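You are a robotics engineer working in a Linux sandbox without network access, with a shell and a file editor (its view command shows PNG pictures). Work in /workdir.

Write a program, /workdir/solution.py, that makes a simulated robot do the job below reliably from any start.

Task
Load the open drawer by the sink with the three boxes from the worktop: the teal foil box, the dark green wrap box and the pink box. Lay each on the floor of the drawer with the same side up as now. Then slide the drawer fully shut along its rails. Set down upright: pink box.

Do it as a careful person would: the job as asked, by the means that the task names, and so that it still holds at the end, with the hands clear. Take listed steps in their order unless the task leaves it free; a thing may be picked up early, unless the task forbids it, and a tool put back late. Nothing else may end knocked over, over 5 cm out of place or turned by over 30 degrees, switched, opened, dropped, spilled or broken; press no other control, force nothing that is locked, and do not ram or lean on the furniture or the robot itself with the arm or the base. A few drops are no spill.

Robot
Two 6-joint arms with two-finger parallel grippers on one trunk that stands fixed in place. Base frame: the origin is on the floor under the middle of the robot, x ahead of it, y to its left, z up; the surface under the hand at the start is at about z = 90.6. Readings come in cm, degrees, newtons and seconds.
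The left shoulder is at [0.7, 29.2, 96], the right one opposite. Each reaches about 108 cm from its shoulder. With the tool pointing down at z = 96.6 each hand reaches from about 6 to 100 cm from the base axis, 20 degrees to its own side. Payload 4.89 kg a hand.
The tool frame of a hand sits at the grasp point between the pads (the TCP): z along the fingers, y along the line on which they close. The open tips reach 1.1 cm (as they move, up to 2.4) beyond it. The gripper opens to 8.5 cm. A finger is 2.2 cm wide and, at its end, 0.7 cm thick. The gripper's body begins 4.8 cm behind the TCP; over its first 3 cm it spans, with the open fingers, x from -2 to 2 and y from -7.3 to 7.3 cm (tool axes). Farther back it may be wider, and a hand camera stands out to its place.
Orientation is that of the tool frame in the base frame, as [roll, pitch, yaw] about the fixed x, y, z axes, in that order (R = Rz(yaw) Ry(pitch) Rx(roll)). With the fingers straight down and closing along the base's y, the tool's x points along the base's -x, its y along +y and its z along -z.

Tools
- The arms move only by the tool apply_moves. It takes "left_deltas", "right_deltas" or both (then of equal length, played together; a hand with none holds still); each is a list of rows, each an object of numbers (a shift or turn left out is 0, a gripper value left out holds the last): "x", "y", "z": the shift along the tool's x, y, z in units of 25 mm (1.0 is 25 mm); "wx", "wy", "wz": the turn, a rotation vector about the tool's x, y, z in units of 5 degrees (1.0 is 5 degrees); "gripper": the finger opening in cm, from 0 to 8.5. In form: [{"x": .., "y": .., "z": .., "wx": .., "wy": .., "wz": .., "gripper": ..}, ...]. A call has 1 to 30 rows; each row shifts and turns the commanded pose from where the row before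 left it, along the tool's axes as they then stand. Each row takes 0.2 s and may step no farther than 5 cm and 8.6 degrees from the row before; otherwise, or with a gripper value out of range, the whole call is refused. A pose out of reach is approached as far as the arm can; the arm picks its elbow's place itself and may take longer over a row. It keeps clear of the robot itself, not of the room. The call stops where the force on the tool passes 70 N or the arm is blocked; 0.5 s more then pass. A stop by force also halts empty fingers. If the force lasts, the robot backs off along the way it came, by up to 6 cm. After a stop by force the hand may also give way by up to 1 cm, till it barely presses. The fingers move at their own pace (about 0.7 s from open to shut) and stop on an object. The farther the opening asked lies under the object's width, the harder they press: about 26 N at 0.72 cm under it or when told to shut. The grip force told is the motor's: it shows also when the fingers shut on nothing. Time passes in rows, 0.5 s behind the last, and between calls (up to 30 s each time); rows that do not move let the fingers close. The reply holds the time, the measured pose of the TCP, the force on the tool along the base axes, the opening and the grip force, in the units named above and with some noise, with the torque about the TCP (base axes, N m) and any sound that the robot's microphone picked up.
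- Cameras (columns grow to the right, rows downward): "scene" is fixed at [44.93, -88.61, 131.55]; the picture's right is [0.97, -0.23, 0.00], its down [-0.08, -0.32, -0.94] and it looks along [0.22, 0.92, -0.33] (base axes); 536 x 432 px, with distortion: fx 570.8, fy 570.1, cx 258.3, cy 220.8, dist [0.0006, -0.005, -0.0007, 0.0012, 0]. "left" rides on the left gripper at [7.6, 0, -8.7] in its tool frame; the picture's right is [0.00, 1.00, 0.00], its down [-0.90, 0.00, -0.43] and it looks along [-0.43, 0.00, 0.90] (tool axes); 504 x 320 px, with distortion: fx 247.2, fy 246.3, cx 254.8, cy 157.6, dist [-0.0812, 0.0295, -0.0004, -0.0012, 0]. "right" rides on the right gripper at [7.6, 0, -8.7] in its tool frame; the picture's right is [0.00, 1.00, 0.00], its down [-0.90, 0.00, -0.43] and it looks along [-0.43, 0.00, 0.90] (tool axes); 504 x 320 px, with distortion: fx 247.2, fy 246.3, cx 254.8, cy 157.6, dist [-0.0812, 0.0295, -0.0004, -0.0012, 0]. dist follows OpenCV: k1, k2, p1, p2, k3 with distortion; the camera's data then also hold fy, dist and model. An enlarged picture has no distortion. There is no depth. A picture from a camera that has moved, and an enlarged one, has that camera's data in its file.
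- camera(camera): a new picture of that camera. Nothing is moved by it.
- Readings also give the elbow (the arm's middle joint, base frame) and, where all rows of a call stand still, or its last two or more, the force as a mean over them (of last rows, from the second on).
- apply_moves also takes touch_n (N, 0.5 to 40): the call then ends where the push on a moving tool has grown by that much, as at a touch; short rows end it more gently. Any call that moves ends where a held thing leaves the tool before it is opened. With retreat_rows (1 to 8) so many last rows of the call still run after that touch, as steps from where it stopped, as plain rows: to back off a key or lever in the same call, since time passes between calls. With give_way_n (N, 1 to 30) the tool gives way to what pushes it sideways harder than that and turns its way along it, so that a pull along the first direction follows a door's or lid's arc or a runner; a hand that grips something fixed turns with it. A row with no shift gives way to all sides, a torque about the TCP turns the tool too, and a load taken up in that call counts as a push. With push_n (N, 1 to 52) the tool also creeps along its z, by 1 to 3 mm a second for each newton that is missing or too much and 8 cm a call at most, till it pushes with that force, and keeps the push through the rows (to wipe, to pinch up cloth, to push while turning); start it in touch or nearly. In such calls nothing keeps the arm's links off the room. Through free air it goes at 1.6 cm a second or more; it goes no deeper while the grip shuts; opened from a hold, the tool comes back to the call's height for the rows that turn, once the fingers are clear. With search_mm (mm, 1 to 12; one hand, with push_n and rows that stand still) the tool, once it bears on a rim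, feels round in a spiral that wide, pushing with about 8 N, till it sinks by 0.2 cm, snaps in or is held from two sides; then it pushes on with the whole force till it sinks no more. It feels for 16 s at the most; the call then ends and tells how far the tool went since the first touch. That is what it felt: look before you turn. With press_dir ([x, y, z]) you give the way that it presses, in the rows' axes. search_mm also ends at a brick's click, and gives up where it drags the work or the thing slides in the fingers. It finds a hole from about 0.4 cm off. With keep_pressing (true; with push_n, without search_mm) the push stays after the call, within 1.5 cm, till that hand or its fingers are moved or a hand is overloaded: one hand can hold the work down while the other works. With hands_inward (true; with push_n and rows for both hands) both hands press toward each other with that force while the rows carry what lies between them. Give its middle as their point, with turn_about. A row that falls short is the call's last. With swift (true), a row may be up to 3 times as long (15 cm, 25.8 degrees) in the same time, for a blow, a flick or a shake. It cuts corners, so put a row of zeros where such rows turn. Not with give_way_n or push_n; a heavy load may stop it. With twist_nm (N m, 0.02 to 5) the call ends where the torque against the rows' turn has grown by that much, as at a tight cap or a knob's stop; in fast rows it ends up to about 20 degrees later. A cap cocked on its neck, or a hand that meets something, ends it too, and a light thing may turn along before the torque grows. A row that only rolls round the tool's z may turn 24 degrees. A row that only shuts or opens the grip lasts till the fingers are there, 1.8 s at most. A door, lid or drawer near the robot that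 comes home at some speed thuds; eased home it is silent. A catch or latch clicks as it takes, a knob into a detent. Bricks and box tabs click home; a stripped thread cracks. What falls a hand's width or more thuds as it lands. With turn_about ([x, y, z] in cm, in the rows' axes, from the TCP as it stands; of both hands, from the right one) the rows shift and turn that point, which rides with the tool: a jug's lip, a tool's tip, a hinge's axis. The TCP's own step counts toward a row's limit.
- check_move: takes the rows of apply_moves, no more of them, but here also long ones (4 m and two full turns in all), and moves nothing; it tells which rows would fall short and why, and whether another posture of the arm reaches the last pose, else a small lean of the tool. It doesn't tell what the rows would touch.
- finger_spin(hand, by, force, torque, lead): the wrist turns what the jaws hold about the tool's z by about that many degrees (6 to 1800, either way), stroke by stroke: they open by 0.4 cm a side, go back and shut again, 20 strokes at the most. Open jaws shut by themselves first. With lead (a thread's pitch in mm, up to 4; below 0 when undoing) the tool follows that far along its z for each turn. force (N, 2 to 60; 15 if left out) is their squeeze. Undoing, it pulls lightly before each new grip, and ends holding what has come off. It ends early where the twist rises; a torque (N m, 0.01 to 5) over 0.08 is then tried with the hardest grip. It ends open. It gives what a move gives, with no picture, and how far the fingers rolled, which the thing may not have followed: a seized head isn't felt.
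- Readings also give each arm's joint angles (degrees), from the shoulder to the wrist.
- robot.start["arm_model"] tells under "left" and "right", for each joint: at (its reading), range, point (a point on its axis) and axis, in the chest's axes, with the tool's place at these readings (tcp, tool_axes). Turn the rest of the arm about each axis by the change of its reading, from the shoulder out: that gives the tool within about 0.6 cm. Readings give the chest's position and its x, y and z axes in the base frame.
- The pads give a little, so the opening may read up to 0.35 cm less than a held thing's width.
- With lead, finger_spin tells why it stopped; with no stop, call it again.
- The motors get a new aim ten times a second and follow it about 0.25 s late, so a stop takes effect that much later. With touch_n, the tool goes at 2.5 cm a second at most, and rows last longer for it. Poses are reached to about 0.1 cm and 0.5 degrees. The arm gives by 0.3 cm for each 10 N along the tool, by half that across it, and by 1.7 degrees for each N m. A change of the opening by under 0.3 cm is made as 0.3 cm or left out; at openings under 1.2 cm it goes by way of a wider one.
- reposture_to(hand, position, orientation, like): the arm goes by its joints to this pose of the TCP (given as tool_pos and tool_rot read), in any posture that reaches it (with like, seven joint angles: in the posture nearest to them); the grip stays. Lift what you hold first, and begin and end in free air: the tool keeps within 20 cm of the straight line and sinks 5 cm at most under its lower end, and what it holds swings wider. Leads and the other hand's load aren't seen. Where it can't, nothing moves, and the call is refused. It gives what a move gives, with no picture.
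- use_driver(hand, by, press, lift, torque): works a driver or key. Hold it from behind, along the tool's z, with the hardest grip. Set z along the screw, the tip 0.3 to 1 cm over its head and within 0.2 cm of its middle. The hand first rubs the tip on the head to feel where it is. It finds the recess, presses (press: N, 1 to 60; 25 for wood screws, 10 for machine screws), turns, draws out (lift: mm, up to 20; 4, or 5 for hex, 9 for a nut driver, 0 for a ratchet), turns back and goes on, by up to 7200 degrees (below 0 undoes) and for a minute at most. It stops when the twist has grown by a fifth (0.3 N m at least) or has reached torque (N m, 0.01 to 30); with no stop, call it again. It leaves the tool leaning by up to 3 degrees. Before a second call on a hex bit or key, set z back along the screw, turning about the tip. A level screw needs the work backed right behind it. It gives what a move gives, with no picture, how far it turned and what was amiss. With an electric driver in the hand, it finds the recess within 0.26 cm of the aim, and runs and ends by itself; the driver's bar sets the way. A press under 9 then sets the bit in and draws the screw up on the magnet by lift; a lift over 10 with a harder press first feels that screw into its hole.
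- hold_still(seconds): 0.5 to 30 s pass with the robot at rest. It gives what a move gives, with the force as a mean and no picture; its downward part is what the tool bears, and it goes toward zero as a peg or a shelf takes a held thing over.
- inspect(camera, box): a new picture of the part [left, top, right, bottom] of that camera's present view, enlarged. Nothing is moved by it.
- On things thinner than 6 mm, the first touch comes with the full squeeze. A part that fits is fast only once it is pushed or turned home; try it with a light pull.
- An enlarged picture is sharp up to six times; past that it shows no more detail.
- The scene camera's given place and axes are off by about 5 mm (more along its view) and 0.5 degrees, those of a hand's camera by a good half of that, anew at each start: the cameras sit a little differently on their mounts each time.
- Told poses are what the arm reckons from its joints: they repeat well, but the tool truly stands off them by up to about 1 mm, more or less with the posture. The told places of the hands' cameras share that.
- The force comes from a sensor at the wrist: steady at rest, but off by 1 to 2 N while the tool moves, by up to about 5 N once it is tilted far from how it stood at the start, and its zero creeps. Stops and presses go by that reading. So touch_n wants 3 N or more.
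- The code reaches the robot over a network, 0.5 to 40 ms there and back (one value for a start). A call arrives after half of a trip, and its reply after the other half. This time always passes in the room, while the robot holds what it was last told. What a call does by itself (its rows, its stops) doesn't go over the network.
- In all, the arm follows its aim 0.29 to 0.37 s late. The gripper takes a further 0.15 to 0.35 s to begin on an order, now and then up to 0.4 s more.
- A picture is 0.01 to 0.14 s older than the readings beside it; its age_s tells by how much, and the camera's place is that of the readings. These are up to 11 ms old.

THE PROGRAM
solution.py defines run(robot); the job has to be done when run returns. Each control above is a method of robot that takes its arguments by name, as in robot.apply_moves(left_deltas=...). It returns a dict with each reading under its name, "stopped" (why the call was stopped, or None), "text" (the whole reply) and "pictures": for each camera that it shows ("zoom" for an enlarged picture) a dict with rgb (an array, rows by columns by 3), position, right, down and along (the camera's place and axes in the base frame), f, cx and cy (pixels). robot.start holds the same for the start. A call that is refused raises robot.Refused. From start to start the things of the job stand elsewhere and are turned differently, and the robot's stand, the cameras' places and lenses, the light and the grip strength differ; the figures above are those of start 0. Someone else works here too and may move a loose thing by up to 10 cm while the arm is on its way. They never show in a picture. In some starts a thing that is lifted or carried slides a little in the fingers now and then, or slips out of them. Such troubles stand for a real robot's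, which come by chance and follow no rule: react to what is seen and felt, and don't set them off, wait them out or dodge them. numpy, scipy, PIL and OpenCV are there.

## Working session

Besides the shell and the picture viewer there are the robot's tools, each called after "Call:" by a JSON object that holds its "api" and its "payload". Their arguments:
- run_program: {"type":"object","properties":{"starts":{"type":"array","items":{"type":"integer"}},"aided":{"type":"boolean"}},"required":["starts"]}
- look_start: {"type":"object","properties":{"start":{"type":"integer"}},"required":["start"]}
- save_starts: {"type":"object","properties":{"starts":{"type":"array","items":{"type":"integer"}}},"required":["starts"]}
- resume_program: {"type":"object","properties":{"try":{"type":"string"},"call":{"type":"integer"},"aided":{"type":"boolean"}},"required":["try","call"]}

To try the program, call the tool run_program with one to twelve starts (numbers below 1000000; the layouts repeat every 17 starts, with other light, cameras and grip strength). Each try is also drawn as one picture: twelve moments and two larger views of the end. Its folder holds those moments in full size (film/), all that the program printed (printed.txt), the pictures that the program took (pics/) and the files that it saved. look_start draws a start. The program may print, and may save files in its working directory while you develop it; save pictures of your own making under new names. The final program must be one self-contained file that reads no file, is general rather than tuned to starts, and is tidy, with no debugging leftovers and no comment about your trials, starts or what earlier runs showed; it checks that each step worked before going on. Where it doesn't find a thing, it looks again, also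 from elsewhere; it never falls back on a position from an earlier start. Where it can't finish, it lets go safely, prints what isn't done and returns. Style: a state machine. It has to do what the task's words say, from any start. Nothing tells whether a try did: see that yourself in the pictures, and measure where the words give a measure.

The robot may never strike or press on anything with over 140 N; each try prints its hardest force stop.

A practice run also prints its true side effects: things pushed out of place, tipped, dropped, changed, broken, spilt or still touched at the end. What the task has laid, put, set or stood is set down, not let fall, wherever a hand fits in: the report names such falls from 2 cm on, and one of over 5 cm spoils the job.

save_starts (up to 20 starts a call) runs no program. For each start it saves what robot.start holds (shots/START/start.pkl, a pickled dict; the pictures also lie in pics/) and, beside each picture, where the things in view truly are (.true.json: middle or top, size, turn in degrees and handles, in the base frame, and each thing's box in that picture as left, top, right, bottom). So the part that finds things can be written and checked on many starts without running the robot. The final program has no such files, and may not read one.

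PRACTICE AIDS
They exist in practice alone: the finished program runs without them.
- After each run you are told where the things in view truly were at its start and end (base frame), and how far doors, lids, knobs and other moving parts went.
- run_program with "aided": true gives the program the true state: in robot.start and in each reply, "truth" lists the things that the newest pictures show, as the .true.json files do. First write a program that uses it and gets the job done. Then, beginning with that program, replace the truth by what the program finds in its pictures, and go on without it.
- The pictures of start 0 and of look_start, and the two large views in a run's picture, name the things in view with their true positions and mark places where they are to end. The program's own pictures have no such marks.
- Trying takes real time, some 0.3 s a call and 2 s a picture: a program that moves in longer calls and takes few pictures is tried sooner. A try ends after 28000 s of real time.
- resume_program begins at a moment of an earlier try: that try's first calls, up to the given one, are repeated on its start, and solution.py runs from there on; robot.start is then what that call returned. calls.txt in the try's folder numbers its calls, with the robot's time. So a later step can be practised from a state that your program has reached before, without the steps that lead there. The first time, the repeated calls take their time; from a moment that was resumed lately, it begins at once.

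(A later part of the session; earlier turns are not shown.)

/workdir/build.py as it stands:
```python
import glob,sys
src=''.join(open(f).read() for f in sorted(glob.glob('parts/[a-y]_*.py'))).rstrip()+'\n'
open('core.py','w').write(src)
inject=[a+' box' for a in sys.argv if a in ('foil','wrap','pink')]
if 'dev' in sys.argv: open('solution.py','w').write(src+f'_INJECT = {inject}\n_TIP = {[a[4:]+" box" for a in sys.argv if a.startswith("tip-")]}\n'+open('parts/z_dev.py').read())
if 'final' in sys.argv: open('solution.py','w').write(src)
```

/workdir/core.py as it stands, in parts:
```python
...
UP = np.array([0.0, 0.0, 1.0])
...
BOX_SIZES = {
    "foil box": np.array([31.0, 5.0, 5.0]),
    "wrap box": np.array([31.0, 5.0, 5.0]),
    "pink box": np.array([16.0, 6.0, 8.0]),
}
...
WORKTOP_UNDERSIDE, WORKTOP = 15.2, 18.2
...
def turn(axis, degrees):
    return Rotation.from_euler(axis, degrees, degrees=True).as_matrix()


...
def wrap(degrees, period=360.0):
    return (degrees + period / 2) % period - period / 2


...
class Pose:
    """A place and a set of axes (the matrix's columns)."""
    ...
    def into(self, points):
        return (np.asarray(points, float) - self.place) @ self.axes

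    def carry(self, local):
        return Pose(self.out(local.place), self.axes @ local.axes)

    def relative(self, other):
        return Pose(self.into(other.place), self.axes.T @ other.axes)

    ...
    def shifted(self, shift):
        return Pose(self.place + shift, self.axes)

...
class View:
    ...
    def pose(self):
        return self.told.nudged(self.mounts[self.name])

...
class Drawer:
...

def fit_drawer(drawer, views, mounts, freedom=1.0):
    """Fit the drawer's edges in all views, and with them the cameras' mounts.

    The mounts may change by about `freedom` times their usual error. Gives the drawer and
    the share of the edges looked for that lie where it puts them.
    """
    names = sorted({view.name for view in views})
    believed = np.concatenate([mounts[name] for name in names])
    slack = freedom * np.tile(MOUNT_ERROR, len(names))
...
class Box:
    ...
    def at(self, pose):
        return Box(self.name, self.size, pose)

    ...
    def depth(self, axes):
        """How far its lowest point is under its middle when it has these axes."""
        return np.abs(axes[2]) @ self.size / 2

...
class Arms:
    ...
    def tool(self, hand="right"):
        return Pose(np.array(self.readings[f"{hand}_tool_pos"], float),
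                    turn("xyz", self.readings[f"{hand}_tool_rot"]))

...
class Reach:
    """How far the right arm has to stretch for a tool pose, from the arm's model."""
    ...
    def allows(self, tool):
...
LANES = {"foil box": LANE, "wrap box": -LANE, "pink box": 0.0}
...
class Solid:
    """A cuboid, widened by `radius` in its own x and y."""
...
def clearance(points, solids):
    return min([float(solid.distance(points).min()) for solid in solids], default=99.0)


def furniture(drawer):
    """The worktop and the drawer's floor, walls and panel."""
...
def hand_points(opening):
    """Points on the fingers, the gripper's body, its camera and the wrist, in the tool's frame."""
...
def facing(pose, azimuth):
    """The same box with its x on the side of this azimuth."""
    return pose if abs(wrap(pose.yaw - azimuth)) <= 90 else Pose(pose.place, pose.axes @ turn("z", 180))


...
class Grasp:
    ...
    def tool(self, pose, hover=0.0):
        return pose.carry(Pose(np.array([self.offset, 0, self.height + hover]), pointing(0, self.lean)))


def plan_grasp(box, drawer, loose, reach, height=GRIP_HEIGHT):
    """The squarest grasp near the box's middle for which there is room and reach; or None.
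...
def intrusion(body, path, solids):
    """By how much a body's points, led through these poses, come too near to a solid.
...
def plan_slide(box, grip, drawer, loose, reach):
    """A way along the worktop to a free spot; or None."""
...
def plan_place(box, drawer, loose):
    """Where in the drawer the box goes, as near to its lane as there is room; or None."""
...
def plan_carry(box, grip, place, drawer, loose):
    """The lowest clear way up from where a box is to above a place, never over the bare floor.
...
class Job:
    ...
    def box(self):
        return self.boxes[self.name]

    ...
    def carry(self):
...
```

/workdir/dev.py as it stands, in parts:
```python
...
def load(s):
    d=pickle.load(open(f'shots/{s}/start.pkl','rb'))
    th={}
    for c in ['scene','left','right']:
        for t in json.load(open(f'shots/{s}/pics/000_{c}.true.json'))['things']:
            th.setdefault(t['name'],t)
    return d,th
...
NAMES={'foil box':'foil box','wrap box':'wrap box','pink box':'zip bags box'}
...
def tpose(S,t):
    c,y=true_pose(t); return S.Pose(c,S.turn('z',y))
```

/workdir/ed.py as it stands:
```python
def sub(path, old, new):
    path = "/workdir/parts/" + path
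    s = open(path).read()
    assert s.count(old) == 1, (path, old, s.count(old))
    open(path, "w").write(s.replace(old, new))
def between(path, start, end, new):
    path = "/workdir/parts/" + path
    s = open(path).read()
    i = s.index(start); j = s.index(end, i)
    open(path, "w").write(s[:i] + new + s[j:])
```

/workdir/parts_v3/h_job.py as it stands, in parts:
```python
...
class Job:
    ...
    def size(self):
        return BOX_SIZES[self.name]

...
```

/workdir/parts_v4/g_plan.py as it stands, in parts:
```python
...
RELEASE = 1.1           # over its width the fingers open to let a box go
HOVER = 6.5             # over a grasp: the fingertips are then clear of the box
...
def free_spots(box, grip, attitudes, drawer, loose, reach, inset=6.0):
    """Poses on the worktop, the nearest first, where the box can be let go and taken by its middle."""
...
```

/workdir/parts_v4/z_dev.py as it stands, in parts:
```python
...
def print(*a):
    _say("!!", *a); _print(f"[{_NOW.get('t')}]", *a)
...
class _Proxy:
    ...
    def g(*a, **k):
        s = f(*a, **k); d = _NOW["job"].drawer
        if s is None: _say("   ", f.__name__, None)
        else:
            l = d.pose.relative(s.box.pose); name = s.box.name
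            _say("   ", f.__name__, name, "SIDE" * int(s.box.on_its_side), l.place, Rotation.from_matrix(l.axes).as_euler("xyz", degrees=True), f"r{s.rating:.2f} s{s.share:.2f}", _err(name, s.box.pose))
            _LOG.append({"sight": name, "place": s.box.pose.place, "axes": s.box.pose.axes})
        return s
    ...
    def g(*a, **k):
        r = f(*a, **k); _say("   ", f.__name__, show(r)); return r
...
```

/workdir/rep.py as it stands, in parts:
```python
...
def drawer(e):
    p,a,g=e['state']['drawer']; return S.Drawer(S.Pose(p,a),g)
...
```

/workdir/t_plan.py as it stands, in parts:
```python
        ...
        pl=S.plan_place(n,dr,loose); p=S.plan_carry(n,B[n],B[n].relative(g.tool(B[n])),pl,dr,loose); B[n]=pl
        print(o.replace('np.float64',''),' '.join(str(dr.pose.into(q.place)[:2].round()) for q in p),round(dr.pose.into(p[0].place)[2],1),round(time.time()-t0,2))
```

Call:
{"api": "run_program", "payload": {"starts": [53,66,70,71,72,73,74,75,76,77,78,79], "aided": true}}

```text
start 53: the program ran to its end; ended at 233 s after 147 calls; force stops 0; side effects: none; picture: runs/020_start53/film.png
truly, at the start (base frame, cm): foil box middle [75.4, -10.8, 93.9], turned -57.0 degrees; wrap cabinet drawer inside top [55.7, -2.2, 73.2], turned -135.0 degrees; wrap box middle [90.9, -11.6, 93.9], turned 135.0 degrees; zip bags box middle [61.6, -40.2, 95.4], turned 135.0 degrees; wrap cabinet drawer middle [52.9, 0.6, 77.0], slid to 39.0 (shut 0.0, open 40.0); lemon end middle [75.0, -32.4, 93.0], turned 135.0 degrees; carrot top middle [75.9, -35.9, 93.0], turned 135.0 degrees; scrap bowl middle [76.4, -33.9, 93.5], turned 135.0 degrees; cucumber end middle [78.5, -33.3, 93.0], turned 135.0 degrees
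truly, at the end (base frame, cm): foil box middle [76.1, -33.4, 75.7], turned -135.0 degrees; wrap box middle [86.8, -22.8, 75.7], turned 44.0 degrees; zip bags box middle [81.5, -28.2, 77.2], turned 135.0 degrees; wrap cabinet drawer middle [80.5, -27.0, 77.0], slid to 0.0 (shut 0.0, open 40.0); lemon end middle [75.0, -32.4, 93.0], turned 135.0 degrees; scrap bowl middle [76.4, -33.9, 93.5], turned 135.0 degrees; cucumber end middle [78.5, -33.3, 93.0], turned 135.0 degrees
truly, parts that move: wrap cabinet drawer slides from 0 (shut) to 400 (open) mm: 390 at the start, -0 to 390 on the way, 0 at the end; tray cabinet drawer slides from 0 (shut) to 400 (open) mm: 0 at the start, 0 to 0 on the way, 0 at the end; wrap cabinet door turns from 0 (shut) to 100 (open) degrees: 0 at the start, 0 to 0 on the way, 0 at the end; syrup pump slides from 0 (shut) to 13 (open) mm: -0 at the start, -0 to -0 on the way, -0 at the end; kitchen tap spout turns from 0 (shut) to 60 (open) degrees: 0 at the start, 0 to 0 on the way, 0 at the end
[233.4] All three boxes are in the drawer and it is shut.

start 66: the program ran to its end; ended at 235 s after 151 calls; force stops 0; side effects: none; picture: runs/020_start66/film.png
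truly, at the start (base frame, cm): foil box middle [79.1, -15.7, 93.9], turned 135.0 degrees; wrap cabinet drawer inside top [55.7, -2.2, 73.2], turned -135.0 degrees; wrap box middle [92.1, -10.4, 93.9], turned 135.0 degrees; zip bags box middle [60.0, -38.5, 95.4], turned -33.0 degrees; wrap cabinet drawer middle [52.9, 0.6, 77.0], slid to 39.0 (shut 0.0, open 40.0); lemon end middle [76.2, -31.2, 93.0], turned 135.0 degrees; scrap bowl middle [77.6, -32.7, 93.5], turned 135.0 degrees; carrot top middle [77.1, -34.7, 93.0], turned 135.0 degrees; cucumber end middle [79.7, -32.1, 93.0], turned 135.0 degrees
truly, at the end (base frame, cm): foil box middle [76.1, -33.3, 75.7], turned 45.0 degrees; wrap box middle [86.7, -22.8, 75.7], turned 45.0 degrees; zip bags box middle [81.5, -28.2, 77.2], turned -45.0 degrees; wrap cabinet drawer middle [80.5, -27.0, 77.0], slid to 0.0 (shut 0.0, open 40.0); lemon end middle [76.2, -31.2, 93.0], turned 135.0 degrees; scrap bowl middle [77.6, -32.7, 93.5], turned 135.0 degrees; cucumber end middle [79.7, -32.1, 93.0], turned 135.0 degrees; carrot top middle [77.1, -34.7, 93.0], turned 135.0 degrees
truly, parts that move: wrap cabinet drawer slides from 0 (shut) to 400 (open) mm: 390 at the start, -0 to 390 on the way, 0 at the end; tray cabinet drawer slides from 0 (shut) to 400 (open) mm: 0 at the start, 0 to 0 on the way, 0 at the end; wrap cabinet door turns from 0 (shut) to 100 (open) degrees: 0 at the start, 0 to 0 on the way, 0 at the end; syrup pump slides from 0 (shut) to 13 (open) mm: -0 at the start, -0 to -0 on the way, -0 at the end; kitchen tap spout turns from 0 (shut) to 60 (open) degrees: 0 at the start, 0 to 0 on the way, 0 at the end
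[234.5] All three boxes are in the drawer and it is shut.

start 70: the program ran to its end; ended at 229 s after 149 calls; force stops 0; side effects: none; picture: runs/020_start70/film.png
truly, at the start (base frame, cm): foil box middle [75.4, -10.8, 93.9], turned -57.0 degrees; wrap cabinet drawer inside top [55.7, -2.2, 73.2], turned -135.0 degrees; wrap box middle [90.9, -11.6, 93.9], turned 135.0 degrees; zip bags box middle [61.6, -40.2, 95.4], turned 135.0 degrees; wrap cabinet drawer middle [52.9, 0.6, 77.0], slid to 39.0 (shut 0.0, open 40.0); lemon end middle [75.0, -32.4, 93.0], turned 135.0 degrees; scrap bowl middle [76.4, -33.9, 93.5], turned 135.0 degrees; carrot top middle [75.9, -35.9, 93.0], turned 135.0 degrees; cucumber end middle [78.5, -33.3, 93.0], turned 135.0 degrees
truly, at the end (base frame, cm): foil box middle [75.8, -33.0, 75.7], turned -135.0 degrees; wrap box middle [86.5, -22.4, 75.7], turned 45.0 degrees; zip bags box middle [81.2, -27.8, 77.2], turned 135.0 degrees; wrap cabinet drawer middle [80.5, -27.0, 77.0], slid to 0.0 (shut 0.0, open 40.0); lemon end middle [75.0, -32.4, 93.0], turned 135.0 degrees; scrap bowl middle [76.4, -33.9, 93.5], turned 135.0 degrees; cucumber end middle [78.5, -33.3, 93.0], turned 135.0 degrees
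truly, parts that move: wrap cabinet drawer slides from 0 (shut) to 400 (open) mm: 390 at the start, -0 to 390 on the way, 0 at the end; tray cabinet drawer slides from 0 (shut) to 400 (open) mm: 0 at the start, 0 to 0 on the way, 0 at the end; wrap cabinet door turns from 0 (shut) to 100 (open) degrees: 0 at the start, 0 to 0 on the way, 0 at the end; syrup pump slides from 0 (shut) to 13 (open) mm: -0 at the start, -0 to -0 on the way, -0 at the end; kitchen tap spout turns from 0 (shut) to 60 (open) degrees: 0 at the start, 0 to 0 on the way, 0 at the end
[228.5] All three boxes are in the drawer and it is shut.

start 71: the program ran to its end; ended at 240 s after 151 calls; force stops 0; side effects: none; picture: runs/020_start71/film.png
truly, at the start (base frame, cm): foil box middle [78.4, -16.3, 93.9], turned 135.0 degrees; wrap cabinet drawer inside top [55.7, -2.2, 73.2], turned -135.0 degrees; wrap box middle [91.5, -11.0, 93.9], turned 135.0 degrees; zip bags box middle [62.2, -39.7, 95.4], turned 135.0 degrees; wrap cabinet drawer middle [52.9, 0.6, 77.0], slid to 39.0 (shut 0.0, open 40.0); carrot top middle [76.5, -35.3, 93.0], turned 135.0 degrees; lemon end middle [75.5, -31.8, 93.0], turned 135.0 degrees; scrap bowl middle [77.0, -33.3, 93.5], turned 135.0 degrees; cucumber end middle [79.0, -32.8, 93.0], turned 135.0 degrees; kitchen tap spout middle [61.0, -82.2, 113.9], turned to 0.0 degrees (shut 0.0, open 60.0)
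truly, at the end (base frame, cm): foil box middle [76.2, -33.3, 75.7], turned 45.0 degrees; wrap box middle [86.7, -22.7, 75.7], turned 45.0 degrees; zip bags box middle [81.5, -28.1, 77.2], turned 135.0 degrees; wrap cabinet drawer middle [80.5, -27.0, 77.0], slid to 0.0 (shut 0.0, open 40.0); scrap bowl middle [77.0, -33.3, 93.5], turned 135.0 degrees
truly, parts that move: wrap cabinet drawer slides from 0 (shut) to 400 (open) mm: 390 at the start, -0 to 390 on the way, 0 at the end; kitchen tap spout turns from 0 (shut) to 60 (open) degrees: 0 at the start, 0 to 0 on the way, 0 at the end; tray cabinet drawer slides from 0 (shut) to 400 (open) mm: 0 at the start, 0 to 0 on the way, 0 at the end; wrap cabinet door turns from 0 (shut) to 100 (open) degrees: 0 at the start, 0 to 0 on the way, 0 at the end; syrup pump slides from 0 (shut) to 13 (open) mm: -0 at the start, -0 to -0 on the way, -0 at the end
[240.3] All three boxes are in the drawer and it is shut.

start 72: the program ran to its end; ended at 232 s after 144 calls; force stops 0; side effects: none; picture: runs/020_start72/film.png
truly, at the start (base frame, cm): foil box middle [79.8, -11.7, 93.9], turned 142.0 degrees; wrap cabinet drawer inside top [59.2, -5.7, 73.2], turned -135.0 degrees; wrap box middle [96.2, -13.4, 93.9], turned 135.0 degrees; zip bags box middle [66.2, -46.0, 95.4], turned -11.0 degrees; wrap cabinet drawer middle [56.5, -3.0, 77.0], slid to 39.0 (shut 0.0, open 40.0)
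truly, at the end (base frame, cm): foil box middle [79.4, -36.3, 75.7], turned 45.0 degrees; wrap box middle [90.0, -25.8, 75.7], turned 45.0 degrees; zip bags box middle [84.8, -31.1, 77.2], turned -45.0 degrees; wrap cabinet drawer middle [84.1, -30.5, 77.0], slid to -0.0 (shut 0.0, open 40.0); scrap bowl middle [81.7, -35.7, 93.5], turned 135.0 degrees
truly, parts that move: wrap cabinet drawer slides from 0 (shut) to 400 (open) mm: 390 at the start, -0 to 390 on the way, -0 at the end; tray cabinet drawer slides from 0 (shut) to 400 (open) mm: 0 at the start, 0 to 0 on the way, 0 at the end; wrap cabinet door turns from 0 (shut) to 100 (open) degrees: 0 at the start, 0 to 0 on the way, 0 at the end; syrup pump slides from 0 (shut) to 13 (open) mm: -0 at the start, -0 to -0 on the way, -0 at the end; kitchen tap spout turns from 0 (shut) to 60 (open) degrees: 0 at the start, 0 to 0 on the way, 0 at the end
[231.8] All three boxes are in the drawer and it is shut.

start 73: the program ran to its end; ended at 224 s after 142 calls; force stops 0; side effects: none; picture: runs/020_start73/film.png
truly, at the start (base frame, cm): foil box middle [84.1, -10.9, 93.9], turned -32.0 degrees; wrap cabinet drawer inside top [62.8, -2.2, 73.2], turned -135.0 degrees; wrap box middle [98.9, -10.7, 93.9], turned 135.0 degrees; zip bags box middle [68.1, -37.7, 95.4], turned -72.0 degrees; wrap cabinet drawer middle [60.0, 0.6, 77.0], slid to 39.0 (shut 0.0, open 40.0); lemon end middle [82.9, -31.5, 93.0], turned 135.0 degrees; carrot top middle [83.8, -35.0, 93.0], turned 135.0 degrees; scrap bowl middle [84.4, -33.0, 93.5], turned 135.0 degrees; cucumber end middle [86.4, -32.5, 93.0], turned 135.0 degrees
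truly, at the end (base frame, cm): foil box middle [83.4, -33.4, 75.7], turned -135.0 degrees; wrap box middle [94.0, -22.8, 75.7], turned 45.0 degrees; zip bags box middle [88.7, -28.2, 77.2], turned -45.0 degrees; wrap cabinet drawer middle [87.6, -27.0, 77.0], slid to 0.0 (shut 0.0, open 40.0); lemon end middle [82.9, -31.5, 93.0], turned 135.0 degrees; scrap bowl middle [84.4, -33.0, 93.5], turned 135.0 degrees; cucumber end middle [86.4, -32.5, 93.0], turned 135.0 degrees
truly, parts that move: wrap cabinet drawer slides from 0 (shut) to 400 (open) mm: 390 at the start, -0 to 390 on the way, 0 at the end; tray cabinet drawer slides from 0 (shut) to 400 (open) mm: 0 at the start, 0 to 0 on the way, 0 at the end; wrap cabinet door turns from 0 (shut) to 100 (open) degrees: 0 at the start, 0 to 0 on the way, 0 at the end; syrup pump slides from 0 (shut) to 13 (open) mm: -0 at the start, -0 to -0 on the way, -0 at the end; kitchen tap spout turns from 0 (shut) to 60 (open) degrees: 0 at the start, 0 to 0 on the way, 0 at the end
[224.4] All three boxes are in the drawer and it is shut.

start 74: the program ran to its end; ended at 229 s after 144 calls; force stops 0; side effects: none; picture: runs/020_start74/film.png
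truly, at the start (base frame, cm): foil box middle [75.6, -11.0, 93.9], turned 131.0 degrees; wrap cabinet drawer inside top [55.7, -2.2, 73.2], turned -135.0 degrees; wrap box middle [92.6, -10.0, 93.9], turned 135.0 degrees; zip bags box middle [62.9, -40.8, 95.4], turned -157.0 degrees; wrap cabinet drawer middle [52.9, 0.6, 77.0], slid to 39.0 (shut 0.0, open 40.0); carrot top middle [77.5, -34.3, 93.0], turned 135.0 degrees; lemon end middle [76.6, -30.8, 93.0], turned 135.0 degrees; scrap bowl middle [78.1, -32.2, 93.5], turned 135.0 degrees; cucumber end middle [80.1, -31.7, 93.0], turned 135.0 degrees; kitchen tap spout middle [61.0, -82.2, 113.9], turned to 0.0 degrees (shut 0.0, open 60.0)
truly, at the end (base frame, cm): foil box middle [76.2, -33.5, 75.7], turned 45.0 degrees; wrap box middle [86.9, -22.9, 75.7], turned 45.0 degrees; zip bags box middle [81.7, -28.3, 77.2], turned 135.0 degrees; wrap cabinet drawer middle [80.5, -27.0, 77.0], slid to 0.0 (shut 0.0, open 40.0); scrap bowl middle [78.1, -32.2, 93.5], turned 135.0 degrees
truly, parts that move: wrap cabinet drawer slides from 0 (shut) to 400 (open) mm: 390 at the start, -0 to 390 on the way, 0 at the end; kitchen tap spout turns from 0 (shut) to 60 (open) degrees: 0 at the start, 0 to 0 on the way, 0 at the end; tray cabinet drawer slides from 0 (shut) to 400 (open) mm: 0 at the start, 0 to 0 on the way, 0 at the end; wrap cabinet door turns from 0 (shut) to 100 (open) degrees: 0 at the start, 0 to 0 on the way, 0 at the end; syrup pump slides from 0 (shut) to 13 (open) mm: -0 at the start, -0 to -0 on the way, -0 at the end
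[228.8] All three boxes are in the drawer and it is shut.

start 75: the program ran to its end; ended at 240 s after 151 calls; force stops 0; side effects: none; picture: runs/020_start75/film.png
truly, at the start (base frame, cm): foil box middle [81.4, -13.8, 93.9], turned 129.0 degrees; wrap cabinet drawer inside top [62.8, -2.2, 73.2], turned -135.0 degrees; wrap box middle [99.5, -10.1, 93.9], turned 135.0 degrees; zip bags box middle [68.0, -37.7, 95.4], turned -37.0 degrees; wrap cabinet drawer middle [60.0, 0.6, 77.0], slid to 39.0 (shut 0.0, open 40.0)
truly, at the end (base frame, cm): foil box middle [83.4, -33.5, 75.7], turned 45.0 degrees; wrap box middle [94.0, -22.9, 75.7], turned 45.0 degrees; zip bags box middle [88.9, -28.6, 77.2], turned -45.0 degrees; wrap cabinet drawer middle [87.6, -27.0, 77.0], slid to 0.0 (shut 0.0, open 40.0); lemon end middle [83.5, -30.9, 93.0], turned 135.0 degrees; scrap bowl middle [85.0, -32.4, 93.5], turned 135.0 degrees; cucumber end middle [87.0, -31.9, 93.0], turned 135.0 degrees; carrot top middle [84.4, -34.4, 93.0], turned 135.0 degrees
truly, parts that move: wrap cabinet drawer slides from 0 (shut) to 400 (open) mm: 390 at the start, -0 to 390 on the way, 0 at the end; tray cabinet drawer slides from 0 (shut) to 400 (open) mm: 0 at the start, 0 to 0 on the way, 0 at the end; wrap cabinet door turns from 0 (shut) to 100 (open) degrees: 0 at the start, 0 to 0 on the way, 0 at the end; syrup pump slides from 0 (shut) to 13 (open) mm: -0 at the start, -0 to -0 on the way, -0 at the end; kitchen tap spout turns from 0 (shut) to 60 (open) degrees: 0 at the start, 0 to 0 on the way, 0 at the end
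[239.9] All three boxes are in the drawer and it is shut.

start 76: the program ran to its end; ended at 237 s after 147 calls; force stops 0; side effects: none; picture: runs/020_start76/film.png
truly, at the start (base frame, cm): foil box middle [79.8, -15.0, 93.9], turned 135.0 degrees; wrap cabinet drawer inside top [55.7, -2.2, 73.2], turned -135.0 degrees; wrap box middle [92.8, -9.7, 93.9], turned 135.0 degrees; zip bags box middle [63.5, -38.3, 95.4], turned 135.0 degrees; wrap cabinet drawer middle [52.9, 0.6, 77.0], slid to 39.0 (shut 0.0, open 40.0); lemon end middle [76.9, -30.5, 93.0], turned 135.0 degrees; carrot top middle [77.8, -34.0, 93.0], turned 135.0 degrees; scrap bowl middle [78.3, -32.0, 93.5], turned 135.0 degrees; cucumber end middle [80.4, -31.4, 93.0], turned 135.0 degrees
truly, at the end (base frame, cm): foil box middle [76.3, -33.4, 75.7], turned 45.0 degrees; wrap box middle [86.7, -22.8, 75.7], turned 45.0 degrees; zip bags box middle [81.7, -28.2, 77.2], turned 135.0 degrees; wrap cabinet drawer middle [80.5, -27.0, 77.0], slid to 0.0 (shut 0.0, open 40.0); lemon end middle [76.9, -30.5, 93.0], turned 135.0 degrees; scrap bowl middle [78.3, -32.0, 93.5], turned 135.0 degrees; cucumber end middle [80.4, -31.4, 93.0], turned 135.0 degrees; carrot top middle [77.8, -34.0, 93.0], turned 135.0 degrees
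truly, parts that move: wrap cabinet drawer slides from 0 (shut) to 400 (open) mm: 390 at the start, -0 to 390 on the way, 0 at the end; tray cabinet drawer slides from 0 (shut) to 400 (open) mm: 0 at the start, 0 to 0 on the way, 0 at the end; wrap cabinet door turns from 0 (shut) to 100 (open) degrees: 0 at the start, 0 to 0 on the way, 0 at the end; syrup pump slides from 0 (shut) to 13 (open) mm: -0 at the start, -0 to -0 on the way, -0 at the end; kitchen tap spout turns from 0 (shut) to 60 (open) degrees: 0 at the start, 0 to 0 on the way, 0 at the end
[236.6] All three boxes are in the drawer and it is shut.

start 77: the program ran to its end; ended at 238 s after 145 calls; force stops 0; side effects: none; picture: runs/020_start77/film.png
truly, at the start (base frame, cm): foil box middle [82.9, -4.5, 93.9], turned -36.0 degrees; wrap cabinet drawer inside top [59.2, 1.4, 73.2], turned -135.0 degrees; wrap box middle [96.0, -6.5, 93.9], turned 135.0 degrees; zip bags box middle [64.4, -37.7, 95.4], turned -123.0 degrees; wrap cabinet drawer middle [56.5, 4.1, 77.0], slid to 39.0 (shut 0.0, open 40.0); lemon end middle [80.0, -27.3, 93.0], turned 135.0 degrees; carrot top middle [81.0, -30.8, 93.0], turned 135.0 degrees; scrap bowl middle [81.5, -28.8, 93.5], turned 135.0 degrees; cucumber end middle [83.6, -28.3, 93.0], turned 135.0 degrees
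truly, at the end (base frame, cm): foil box middle [79.8, -29.8, 75.7], turned -135.0 degrees; wrap box middle [90.3, -19.2, 75.7], turned 45.0 degrees; zip bags box middle [85.1, -24.6, 77.2], turned 135.0 degrees; wrap cabinet drawer middle [84.1, -23.5, 77.0], slid to 0.0 (shut 0.0, open 40.0); lemon end middle [80.0, -27.3, 93.0], turned 135.0 degrees; scrap bowl middle [81.5, -28.8, 93.5], turned 135.0 degrees; cucumber end middle [83.6, -28.3, 93.0], turned 135.0 degrees
truly, parts that move: wrap cabinet drawer slides from 0 (shut) to 400 (open) mm: 390 at the start, -0 to 390 on the way, 0 at the end; tray cabinet drawer slides from 0 (shut) to 400 (open) mm: 0 at the start, 0 to 0 on the way, 0 at the end; wrap cabinet door turns from 0 (shut) to 100 (open) degrees: 0 at the start, 0 to 0 on the way, 0 at the end; syrup pump slides from 0 (shut) to 13 (open) mm: -0 at the start, -0 to -0 on the way, -0 at the end; kitchen tap spout turns from 0 (shut) to 60 (open) degrees: 0 at the start, 0 to 0 on the way, 0 at the end
[238.3] All three boxes are in the drawer and it is shut.

start 78: the program ran to its end; ended at 251 s after 159 calls; force stops 0; side effects: none; picture: runs/020_start78/film.png
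truly, at the start (base frame, cm): foil box middle [77.6, -17.1, 93.9], turned 135.0 degrees; wrap cabinet drawer inside top [55.7, -2.2, 73.2], turned -135.0 degrees; wrap box middle [90.7, -11.8, 93.9], turned 135.0 degrees; zip bags box middle [61.5, -41.6, 95.4], turned -16.0 degrees; wrap cabinet drawer middle [52.9, 0.6, 77.0], slid to 39.0 (shut 0.0, open 40.0); lemon end middle [74.7, -32.6, 93.0], turned 135.0 degrees; scrap bowl middle [76.2, -34.1, 93.5], turned 135.0 degrees; carrot top middle [75.7, -36.1, 93.0], turned 135.0 degrees; cucumber end middle [78.3, -33.6, 93.0], turned 135.0 degrees
truly, at the end (base frame, cm): foil box middle [76.4, -33.5, 75.7], turned 45.0 degrees; wrap box middle [87.1, -22.9, 75.7], turned 45.0 degrees; zip bags box middle [81.8, -28.2, 77.2], turned -45.0 degrees; wrap cabinet drawer middle [80.5, -27.0, 77.0], slid to -0.0 (shut 0.0, open 40.0); scrap bowl middle [76.2, -34.1, 93.5], turned 135.0 degrees
truly, parts that move: wrap cabinet drawer slides from 0 (shut) to 400 (open) mm: 390 at the start, -0 to 390 on the way, -0 at the end; tray cabinet drawer slides from 0 (shut) to 400 (open) mm: 0 at the start, 0 to 0 on the way, 0 at the end; wrap cabinet door turns from 0 (shut) to 100 (open) degrees: 0 at the start, 0 to 0 on the way, 0 at the end; syrup pump slides from 0 (shut) to 13 (open) mm: -0 at the start, -0 to -0 on the way, -0 at the end; kitchen tap spout turns from 0 (shut) to 60 (open) degrees: 0 at the start, 0 to 0 on the way, 0 at the end
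[250.7] All three boxes are in the drawer and it is shut.

start 79: the program ran to its end; ended at 252 s after 160 calls; force stops 0; side effects: none; picture: runs/020_start79/film.png
truly, at the start (base frame, cm): foil box middle [77.5, -17.3, 93.9], turned 135.0 degrees; wrap cabinet drawer inside top [55.7, -2.2, 73.2], turned -135.0 degrees; wrap box middle [90.6, -12.0, 93.9], turned 135.0 degrees; zip bags box middle [60.4, -40.3, 95.4], turned -15.0 degrees; wrap cabinet drawer middle [52.9, 0.6, 77.0], slid to 39.0 (shut 0.0, open 40.0); carrot top middle [75.5, -36.3, 93.0], turned 135.0 degrees; lemon end middle [74.6, -32.7, 93.0], turned 135.0 degrees; scrap bowl middle [76.1, -34.2, 93.5], turned 135.0 degrees; cucumber end middle [78.1, -33.7, 93.0], turned 135.0 degrees; kitchen tap spout middle [61.0, -82.2, 113.9], turned to 0.0 degrees (shut 0.0, open 60.0)
truly, at the end (base frame, cm): foil box middle [75.9, -33.0, 75.7], turned 45.0 degrees; wrap box middle [86.6, -22.5, 75.7], turned 45.0 degrees; zip bags box middle [81.3, -27.9, 77.2], turned -45.0 degrees; wrap cabinet drawer middle [80.5, -27.0, 77.0], slid to 0.0 (shut 0.0, open 40.0); scrap bowl middle [76.1, -34.2, 93.5], turned 135.0 degrees
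truly, parts that move: wrap cabinet drawer slides from 0 (shut) to 400 (open) mm: 390 at the start, -0 to 390 on the way, 0 at the end; kitchen tap spout turns from 0 (shut) to 60 (open) degrees: 0 at the start, 0 to 0 on the way, 0 at the end; tray cabinet drawer slides from 0 (shut) to 400 (open) mm: 0 at the start, 0 to 0 on the way, 0 at the end; wrap cabinet door turns from 0 (shut) to 100 (open) degrees: 0 at the start, 0 to 0 on the way, 0 at the end; syrup pump slides from 0 (shut) to 13 (open) mm: -0 at the start, -0 to -0 on the way, -0 at the end
[251.8] All three boxes are in the drawer and it is shut.
```

```bash
cd /workdir && python3 scan.py 020 2>&1 | cut -c1-260; cp -r parts parts_v5; cat shares.py | head -30; python3 shares.py 019 020 2>&1 | tail -30
```

```text
020_start53 moved foil call 16 grasp foil box [3.5 4.  0. ] tilt 0; slid foil call 34 carry [-0.1  0.   0.8] tilt 1; slid wrap call 86 carry [-0.4 -0.1  2. ] tilt 5
020_start66 moved foil call 16 grasp foil box [0.7 5.6 0. ] tilt 0; moved foil call 19 grasp foil box [0.5 3.3 0. ] tilt 0; slid zip  call 132 lower [-0.   0.1  0.6] tilt 1
020_start70 moved wrap call 53 grasp wrap box [2.4 7.2 0. ] tilt 0
020_start71 moved foil call 16 grasp foil box [-6.3  0.7  0. ] tilt 0; moved foil call 19 grasp foil box [-3.6  0.3  0. ] tilt 0
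020_start72 
020_start73 
020_start74 moved zip  call 104 grasp pink box [-3.1  6.2  0. ] tilt 0
020_start75 slid foil call 30 carry [-0.   0.   0.5] tilt 0; slid wrap call 83 carry [0.  0.  0.7] tilt 1; moved zip  call 105 grasp pink box [ 4.4 -4.2  0. ] tilt 0; slid zip  call 134 lower [-0.1  0.   0.7] tilt 1
020_start76 moved foil call 16 grasp foil box [0.9 9.4 0. ] tilt 0
020_start77 moved foil call 16 grasp foil box [-6.4 -3.8  0. ] tilt 0; slid wrap call 64 slide [ 0.2 -0.   0.5] tilt 0; slid zip  call 130 lower [0.  0.1 0.6] tilt 0
020_start78 
020_start79 slid wrap call 98 carry [ 0.1 -0.   0.5] tilt 0
import sys,glob,re,collections,numpy as np
np.set_printoptions(suppress=True,precision=2,linewidth=200)
D=collections.defaultdict(list)
for run in sum([glob.glob(f'runs/{a}*') for a in sys.argv[1:]],[]):
    st=''
    for l in open(run+'/trace.txt'):
        if l[0].isupper(): st=l.split()[0]
        m=re.search(r'(sight_\w+) (\w+) box .* r([\d.]+) s([\d.]+)(?: err \[(.*)\] ttilt (\d+))?',l)
        if m:
            e=np.array(m[5].split(),float) if m[5] else np.zeros(4)
            D[st,m[1],m[2]].append([float(m[3]),float(m[4]),*np.abs(e)])
for k in sorted(D):
    A=np.array(D[k]); print(*k,len(A),'r',np.percentile(A[:,0],[0,10,50]),'s',np.percentile(A[:,1],[0,10,50]),'maxerr',A[:,2:].max(0))
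CARRY sight_near foil 36 r [0.73 0.76 0.78] s [0.72 0.78 0.84] maxerr [0.44 0.22 0.64 0.51]
CARRY sight_near pink 46 r [0.85 0.9  0.93] s [0.67 0.8  0.84] maxerr [0.29 0.23 0.55 0.89]
CARRY sight_near wrap 38 r [0.81 0.84 0.85] s [0.67 0.73 0.79] maxerr [0.3  0.22 0.63 0.67]
CHECK sight_flat foil 72 r [0.77 0.79 0.83] s [0.6  0.71 0.76] maxerr [0.18 0.23 0.63 1.28]
CHECK sight_flat pink 24 r [0.86 0.88 0.9 ] s [0.53 0.57 0.61] maxerr [0.25 0.28 0.69 0.43]
CHECK sight_flat wrap 48 r [0.85 0.89 0.92] s [0.5  0.75 0.79] maxerr [0.23 0.29 0.67 0.75]
CHECK sight_tumbled pink 2 r [0.92 0.92 0.93] s [0.53 0.54 0.57] maxerr [0.21 1.33 1.22 0.21]
CHECK sight_tumbled wrap 1 r [0.95 0.95 0.95] s [0.6 0.6 0.6] maxerr [0.21 0.23 0.91 0.  ]
FIND sight_flat foil 24 r [0.79 0.79 0.82] s [0.78 0.79 0.87] maxerr [0.11 0.28 0.67 1.71]
FIND sight_flat pink 75 r [0.79 0.82 0.89] s [0.63 0.69 0.85] maxerr [0.4  0.59 0.68 1.76]
FIND sight_flat wrap 50 r [0.81 0.82 0.85] s [0.71 0.76 0.85] maxerr [0.37 0.38 0.69 0.45]
GRASP sight_near foil 112 r [0.7  0.74 0.8 ] s [0.51 0.78 0.93] maxerr [1.55 2.13 0.88 0.77]
GRASP sight_near pink 78 r [0.83 0.89 0.92] s [0.71 0.76 0.85] maxerr [0.48 0.37 0.73 0.9 ]
GRASP sight_near wrap 153 r [0.81 0.83 0.86] s [0.7  0.81 0.89] maxerr [0.58 0.32 0.88 0.74]
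LOWER sight_near foil 49 r [0.75 0.75 0.82] s [0.75 0.82 0.86] maxerr [0.9  0.19 0.56 0.91]
LOWER sight_near pink 50 r [0.89 0.91 0.93] s [0.74 0.81 0.87] maxerr [1.27 0.22 0.58 0.64]
LOWER sight_near wrap 50 r [0.85 0.87 0.89] s [0.59 0.69 0.82] maxerr [0.43 0.2  0.65 0.92]
```

```bash
cd /workdir && for r in runs/01[89]_* runs/020_*; do echo -n "${r#runs/} "; grep -m2 fit_drawer $r/trace.txt | tail -1 | sed 's/np.float64//g; s/fit_drawer//; s/array//; s/  */ /g' | tr -d '()[]\n' | awk -F, '{printf "%.2f %s | ", $3-73.2, $6}'; done; echo; grep -h "sight_near foil" runs/020_*/trace.txt | awk '{print}' | sed 's/  */ /g' | python3 -c "
import sys,re
for l in sys.stdin:
    m=re.search(r'err \[(.*)\]',l); e=list(map(float,m[1].split()))
    if abs(e[1])>0.5 or abs(e[0])>1: print(l.strip())"
```

```text
018_start56 0.39  0.9 | 018_start57 0.12  0.91 | 019_start58 0.29  0.84 | 019_start59 0.18  0.82 | 019_start60 0.06  0.73 | 019_start61 0.08  0.93 | 019_start62 0.16  0.94 | 019_start63 -0.01  0.84 | 019_start64 0.67  0.91 | 019_start65 0.28  0.83 | 019_start66 0.09  0.95 | 019_start67 0.08  0.9 | 019_start68 0.13  0.93 | 019_start69 0.22  0.89 | 020_start53 0.25  0.93 | 020_start66 0.15  0.96 | 020_start70 0.24  0.84 | 020_start71 0.36  0.94 | 020_start72 0.40  0.78 | 020_start73 0.16  0.89 | 020_start74 0.34  0.89 | 020_start75 0.04  0.88 | 020_start76 0.08  0.94 | 020_start77 0.50  0.87 | 020_start78 0.20  0.91 | 020_start79 0.17  0.89 | 
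sight_near foil box [-20.95 -1.8 20.71] [-0. -0.02 89.61] r0.75 s0.51 err [-1.55 2.13 0.36 0.77] ttilt 0
```

```bash
cd /workdir && cat t_plan.py; python3 scan.py 010 011 012 013 015 016 017 018 019 020 2>/dev/null | grep -o "moved [a-z]* *call [0-9]* grasp [a-z]* box \[[^]]*\]" | awk '{$4="";print}' | sed 's/moved //; s/call  grasp//' | tr '\n' ';' | cut -c1-2500
```

```text
from dev import *
import core as S, time
for s in range(17):
    d,th=load(s); c=np.array(th['wrap cabinet drawer inside']['top']); dr=S.Drawer(S.Pose(c,S.turn('z',135))); R=S.Reach(d)
    if s==0: print(vars(R))
    B={n:S.facing(tpose(S,th[NAMES[n]]),195) for n in NAMES}
    w=dr.pose.into(B['wrap box'].place); bowl=S.Solid(S.Pose(dr.pose.out([-37.1,w[1]+26,20.3]),np.eye(3)),S.UP*2.1,7)
    for n in NAMES:
        t0=time.time()
        loose=[S.Solid(p,S.BOX_SIZES[k]/2) for k,p in B.items() if k!=n]+[bowl]
        g=S.plan_grasp(n,B[n],loose+S.furniture(dr),R); o=f'{s} {n} {g and (g.offset,g.lean,g.opening)}'
        if g and (g.lean or abs(g.offset)>2.5):
            p=S.plan_slide(n,B[n],B[n].relative(g.tool(B[n])),dr,loose,R); o+=f' slide {p and [str(dr.pose.into(q.place)[:2]) for q in p]}'
            if p: B[n]=p[-1]; g=S.plan_grasp(n,B[n],loose+S.furniture(dr),R); o+=f' {g and (g.offset,g.lean,g.opening)}'
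        pl=S.plan_place(n,dr,loose); p=S.plan_carry(n,B[n],B[n].relative(g.tool(B[n])),pl,dr,loose); B[n]=pl
        print(o.replace('np.float64',''),' '.join(str(dr.pose.into(q.place)[:2].round()) for q in p),round(dr.pose.into(p[0].place)[2],1),round(time.time()-t0,2))
foil  foil box [-2.9 4.6 0. ];wrap  wrap box [ 3.3 -5.2 0. ];wrap  wrap box [1.6 9.7 0. ];foil  foil box [6.4 3.5 0. ];foil  foil box [1.5 8.7 0. ];foil  foil box [-4.7 -2.6 0. ];foil  foil box [8.7 3.6 0. ];zip  pink box [-1.9 -0.1 -1.3];foil  foil box [-2.6 -5.9 0. ];wrap  wrap box [-2.9 9.3 0. ];foil  foil box [-4. 4.1 0. ];foil  foil box [3.7 3.8 0. ];foil  foil box [3.2 3. 0. ];wrap  wrap box [2.3 5.6 0. ];wrap  wrap box [3.6 4.7 0. ];wrap  wrap box [1.3 5.1 0. ];zip  pink box [-0.5 5.1 0. ];foil  foil box [3.5 4. 0. ];foil  foil box [0.7 5.6 0. ];foil  foil box [0.5 3.3 0. ];wrap  wrap box [2.4 7.2 0. ];foil  foil box [-6.3 0.7 0. ];foil  foil box [-3.6 0.3 0. ];zip  pink box [-3.1 6.2 0. ];zip  pink box [ 4.4 -4.2 0. ];foil  foil box [0.9 9.4 0. ];foil  foil box [-6.4 -3.8 0. ];
```

```bash
cd /workdir && cat > t_plan.py <<'EOF'
"""Coverage of the planners when one box has been shifted by up to 10 cm."""
from dev import *
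import core as S, time, sys
from multiprocessing import Pool
def one(s):
    rng=np.random.default_rng(s)
    d,th=load(s); c=np.array(th['wrap cabinet drawer inside']['top']); dr=S.Drawer(S.Pose(c,S.turn('z',135))); R=S.Reach(d)
    B0={n:S.Box(n,S.BOX_SIZES[n],S.facing(tpose(S,th[NAMES[n]]),195)) for n in NAMES}
    w=dr.pose.into(B0['wrap box'].pose.place); bowl=S.Solid(S.Pose(dr.pose.out([-37.1,w[1]+26,20.3]),np.eye(3)),S.UP*2.1,7)
    out=[];tot=0
    for n in NAMES:
        B=dict(B0)
        for k in list(NAMES)[:list(NAMES).index(n)]: B[k]=B[k].at(S.Pose(dr.pose.out([3.3,S.LANES[k],2.5]),dr.pose.axes))
        loose=[S.Solid(b.pose,b.size/2) for k,b in B.items() if k!=n]+[bowl]
        for _ in range(14):
            a=rng.uniform(0,360); sh=rng.uniform(5,10)*S.turn('z',a)[:,0]; b=B[n].at(B[n].pose.shifted(sh)); p=dr.pose.into(b.pose.place)
            if S.clearance(b.pose.out(b.points),loose)<0.5 or p[0]>dr.edge-2.5: continue
            tot+=1; g=S.plan_grasp(b,dr,loose,R); o=f'{s} {n} {p[:2].round(1)} gap {S.clearance(b.pose.out(b.points),loose):.1f}'
            if g is None: out.append(o+' NO GRASP'); continue
            if g.lean or abs(g.offset)>2.8:
                path=S.plan_slide(b,b.pose.relative(g.tool(b.pose)),dr,loose,R)
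                if path is None: out.append(o+f' no slide {g.offset} {g.lean}'); continue
                b=b.at(path[-1]); g=S.plan_grasp(b,dr,loose,R)
                if g is None or g.lean or abs(g.offset)>2.8: out.append(o+f' bad regrasp {g}'); continue
            grip=b.pose.relative(g.tool(b.pose)); pl=S.plan_place(b,dr,loose); way=S.plan_carry(b,grip,pl,dr,loose)
            body=np.vstack([b.points,grip.out(S.hand_points(b.size[1]))]); cr=S.intrusion(body,[b.pose,*way],loose+S.furniture(dr))
            h=dr.pose.into(way[0].place)[2]-S.WORKTOP-b.size[2]/2
            ok=all(R.allows(q.carry(grip)) for q in way)
            if cr>0.3 or h>2.1 or not ok: out.append(o+f' carry crowd {cr:.1f} h {h:.1f} reach {ok}')
    return tot,out
with Pool(2) as p: R=p.map(one,range(17))
print(sum(r[0] for r in R))
for r in R:
    for l in r[1]: print(l)
EOF
time OMP_NUM_THREADS=1 OPENBLAS_NUM_THREADS=1 python3 t_plan.py
```

```text
483
4 pink box [-39.3  19.4] gap 3.0 carry crowd -0.5 h 5.7 reach True
5 foil box [-24.3  -0.1] gap 0.6 carry crowd 0.0 h 10.0 reach True
5 wrap box [-37.7 -26.9] gap 10.9 no slide 12.0 30
5 wrap box [-33.8 -28.5] gap 12.5 no slide 11.0 30
7 pink box [-35.1  16.6] gap 0.6 no slide 3.0 0
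11 pink box [-36.4  20.9] gap 0.6 carry crowd 0.0 h 5.7 reach True
15 pink box [-33.7  17.7] gap 0.7 carry crowd 0.0 h 5.7 reach True
real	0m20.766s
user	0m38.751s
sys	0m1.146s
```

```bash
cd /workdir && cat > t_one.py <<'EOF'
from dev import *
import core as S
d,th=load(5); c=np.array(th['wrap cabinet drawer inside']['top']); dr=S.Drawer(S.Pose(c,S.turn('z',135))); R=S.Reach(d)
B={n:S.Box(n,S.BOX_SIZES[n],S.facing(tpose(S,th[NAMES[n]]),195)) for n in NAMES}
w=dr.pose.into(B['wrap box'].pose.place); bowl=S.Solid(S.Pose(dr.pose.out([-37.1,w[1]+26,20.3]),np.eye(3)),S.UP*2.1,7)
loose=[S.Solid(B['pink box'].pose,B['pink box'].size/2),bowl]
b=B['wrap box'].at(S.Pose(dr.pose.out([-33.8,-28.5,20.7]),B['wrap box'].pose.axes))
g=S.plan_grasp(b,dr,loose,R); print(g); grip=b.pose.relative(g.tool(b.pose)); hand=grip.out(S.hand_points(6.1)); wt=S.furniture(dr)[0]
for x in (-19.5,-24):
  for y in range(-16,10,4):
    t=S.Pose(dr.pose.out([x,y,20.7]),b.pose.axes)
    print(x,y,R.allows(S.Grasp().tool(t,11)),R.allows(t.shifted(S.UP*6.5).carry(grip)),round(S.clearance(t.out(b.points),loose),1),round(S.clearance(t.out(hand),loose),1),round(S.clearance(t.out(hand),[wt]),2))
EOF
python3 t_one.py
```

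```text
Grasp(offset=np.float64(11.0), lean=30, opening=np.float64(7.5), height=0.6)
-19.5 -16 False True 9.6 5.8 0.97
-19.5 -12 False True 8.4 2.2 0.97
-19.5 -8 True True 7.6 0.6 0.97
-19.5 -4 True True 3.7 -0.8 0.97
-19.5 0 True True 0.8 -0.6 0.97
-19.5 4 True True -1.1 -1.7 0.97
-19.5 8 True True -1.1 -2.6 0.97
-24 -16 False True 5.7 3.3 0.97
-24 -12 False True 4.0 2.1 0.97
-24 -8 False True 3.6 0.1 0.97
-24 -4 True True 3.5 -2.5 0.97
-24 0 True True -0.3 -1.1 0.97
-24 4 True True -3.0 -1.7 0.97
-24 8 True True -2.5 -2.8 0.97
```

```bash
cd /workdir && python3 - <<'EOF'
from ed import *
between('g_plan.py','def free_spots(','def plan_slide(','''def free_spots(box, grip, attitudes, drawer, loose, reach, inset=6.0):
    """Poses on the worktop where the box can be let go.

    The nearest of those where it can then be taken by its middle come first.
    """
    def cost(spot):
        handy = reach.allows(Grasp().tool(Pose(spot.place, turn("z", spot.yaw)), 11))
        return not handy, np.abs(drawer.pose.into(spot.place) - here).sum() + 0.1 * abs(wrap(spot.yaw - box.pose.yaw))

    here, worktop = drawer.pose.into(box.pose.place), furniture(drawer)[0]
    hand = grip.out(hand_points(min(box.size[1] + RELEASE, 8.5)))
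    spots = [Pose(drawer.pose.out([x, y, WORKTOP + box.depth(axes)]), axes) for axes in attitudes
             for x in drawer.edge - np.arange(inset, 17, 1.5) for y in np.arange(-16, 16.1, 2)]
    for there in sorted(spots, key=cost):
        if (reach.allows(there.shifted(UP * HOVER).carry(grip))
                and clearance(there.out(box.points), loose) > 2.8
                and clearance(there.out(hand), loose) > 1.0 and clearance(there.out(hand), [worktop]) > 0):
            yield there


''')
EOF
grep -n -A3 "yield there" parts/g_plan.py; python3 build.py && python3 - <<'EOF'
s=open('/workdir/t_plan.py').read()
s=s.replace("""            if g.lean or abs(g.offset)>2.8:
                path=S.plan_slide(b,b.pose.relative(g.tool(b.pose)),dr,loose,R)
                if path is None: out.append(o+f' no slide {g.offset} {g.lean}'); continue
                b=b.at(path[-1]); g=S.plan_grasp(b,dr,loose,R)
                if g is None or g.lean or abs(g.offset)>2.8: out.append(o+f' bad regrasp {g}'); continue
""","""            k=0
            while g and (g.lean or abs(g.offset)>2.8) and k<4:
                path=S.plan_slide(b,b.pose.relative(g.tool(b.pose)),dr,loose,R); k+=1
                if path is None: out.append(o+f' no slide {g.offset} {g.lean}'); break
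                b=b.at(path[-1]); g=S.plan_grasp(b,dr,loose,R)
                if k>1: out.append(o+f' slide {k} {dr.pose.into(b.pose.place)} {g}')
            if g is None or g.lean or abs(g.offset)>2.8: out.append(o+f' bad regrasp {g}'); continue
""").replace("range(14)","range(40)")
open('/workdir/t_plan.py','w').write(s)
EOF
time OMP_NUM_THREADS=1 OPENBLAS_NUM_THREADS=1 python3 t_plan.py | sed 's/np.float64//g'
```

```text
147:            yield there
148-
149-
150-def plan_slide(box, grip, drawer, loose, reach):
1365
0 pink box [-35.8  13.1] gap 1.5 carry crowd -0.5 h 5.7 reach True
4 wrap box [-41.2 -18. ] gap 1.0 no slide 5.0 20
4 wrap box [-41.2 -18. ] gap 1.0 bad regrasp Grasp(offset=(5.0), lean=20, opening=(7.5), height=0.6)
4 pink box [-40.3  18.9] gap 3.1 carry crowd -0.5 h 5.7 reach True
4 pink box [-38.8  18.3] gap 1.8 carry crowd -0.5 h 5.7 reach True
4 pink box [-41.5  19.9] gap 4.6 carry crowd -0.5 h 5.7 reach True
4 pink box [-39.7  17.7] gap 1.8 carry crowd -0.5 h 5.7 reach True
4 pink box [-42.3  19.7] gap 4.8 carry crowd -0.5 h 5.7 reach True
5 foil box [-24.3  -0.1] gap 0.6 carry crowd 0.0 h 10.0 reach True
5 wrap box [-35.3 -26.2] gap 10.2 slide 2 [-24.   -6.   20.7] Grasp(offset=(0.0), lean=0, opening=(7.5), height=0.6)
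6 wrap box [-41.1 -17.6] gap 0.7 no slide 1.0 20
6 wrap box [-41.1 -17.6] gap 0.7 bad regrasp Grasp(offset=(1.0), lean=20, opening=(7.5), height=0.6)
6 pink box [-41.3  21. ] gap 1.3 carry crowd -0.3 h 5.7 reach True
6 pink box [-42.   20.9] gap 1.6 carry crowd -0.5 h 5.7 reach True
7 wrap box [-36.4 -28.4] gap 11.5 slide 2 [-24.   -6.   20.7] Grasp(offset=(0.0), lean=0, opening=(7.5), height=0.6)
10 pink box [-37.9  20. ] gap 0.9 carry crowd 0.0 h 5.7 reach True
10 pink box [-38.3  20.8] gap 1.7 carry crowd -0.5 h 5.7 reach True
11 pink box [-38.9  22.1] gap 2.9 carry crowd -0.5 h 5.7 reach True
15 pink box [-35.2  18. ] gap 1.3 carry crowd -0.3 h 5.7 reach True
15 pink box [-37.1  18.3] gap 2.0 carry crowd -0.4 h 5.7 reach True
real	0m58.365s
user	1m47.214s
sys	0m2.160s
```

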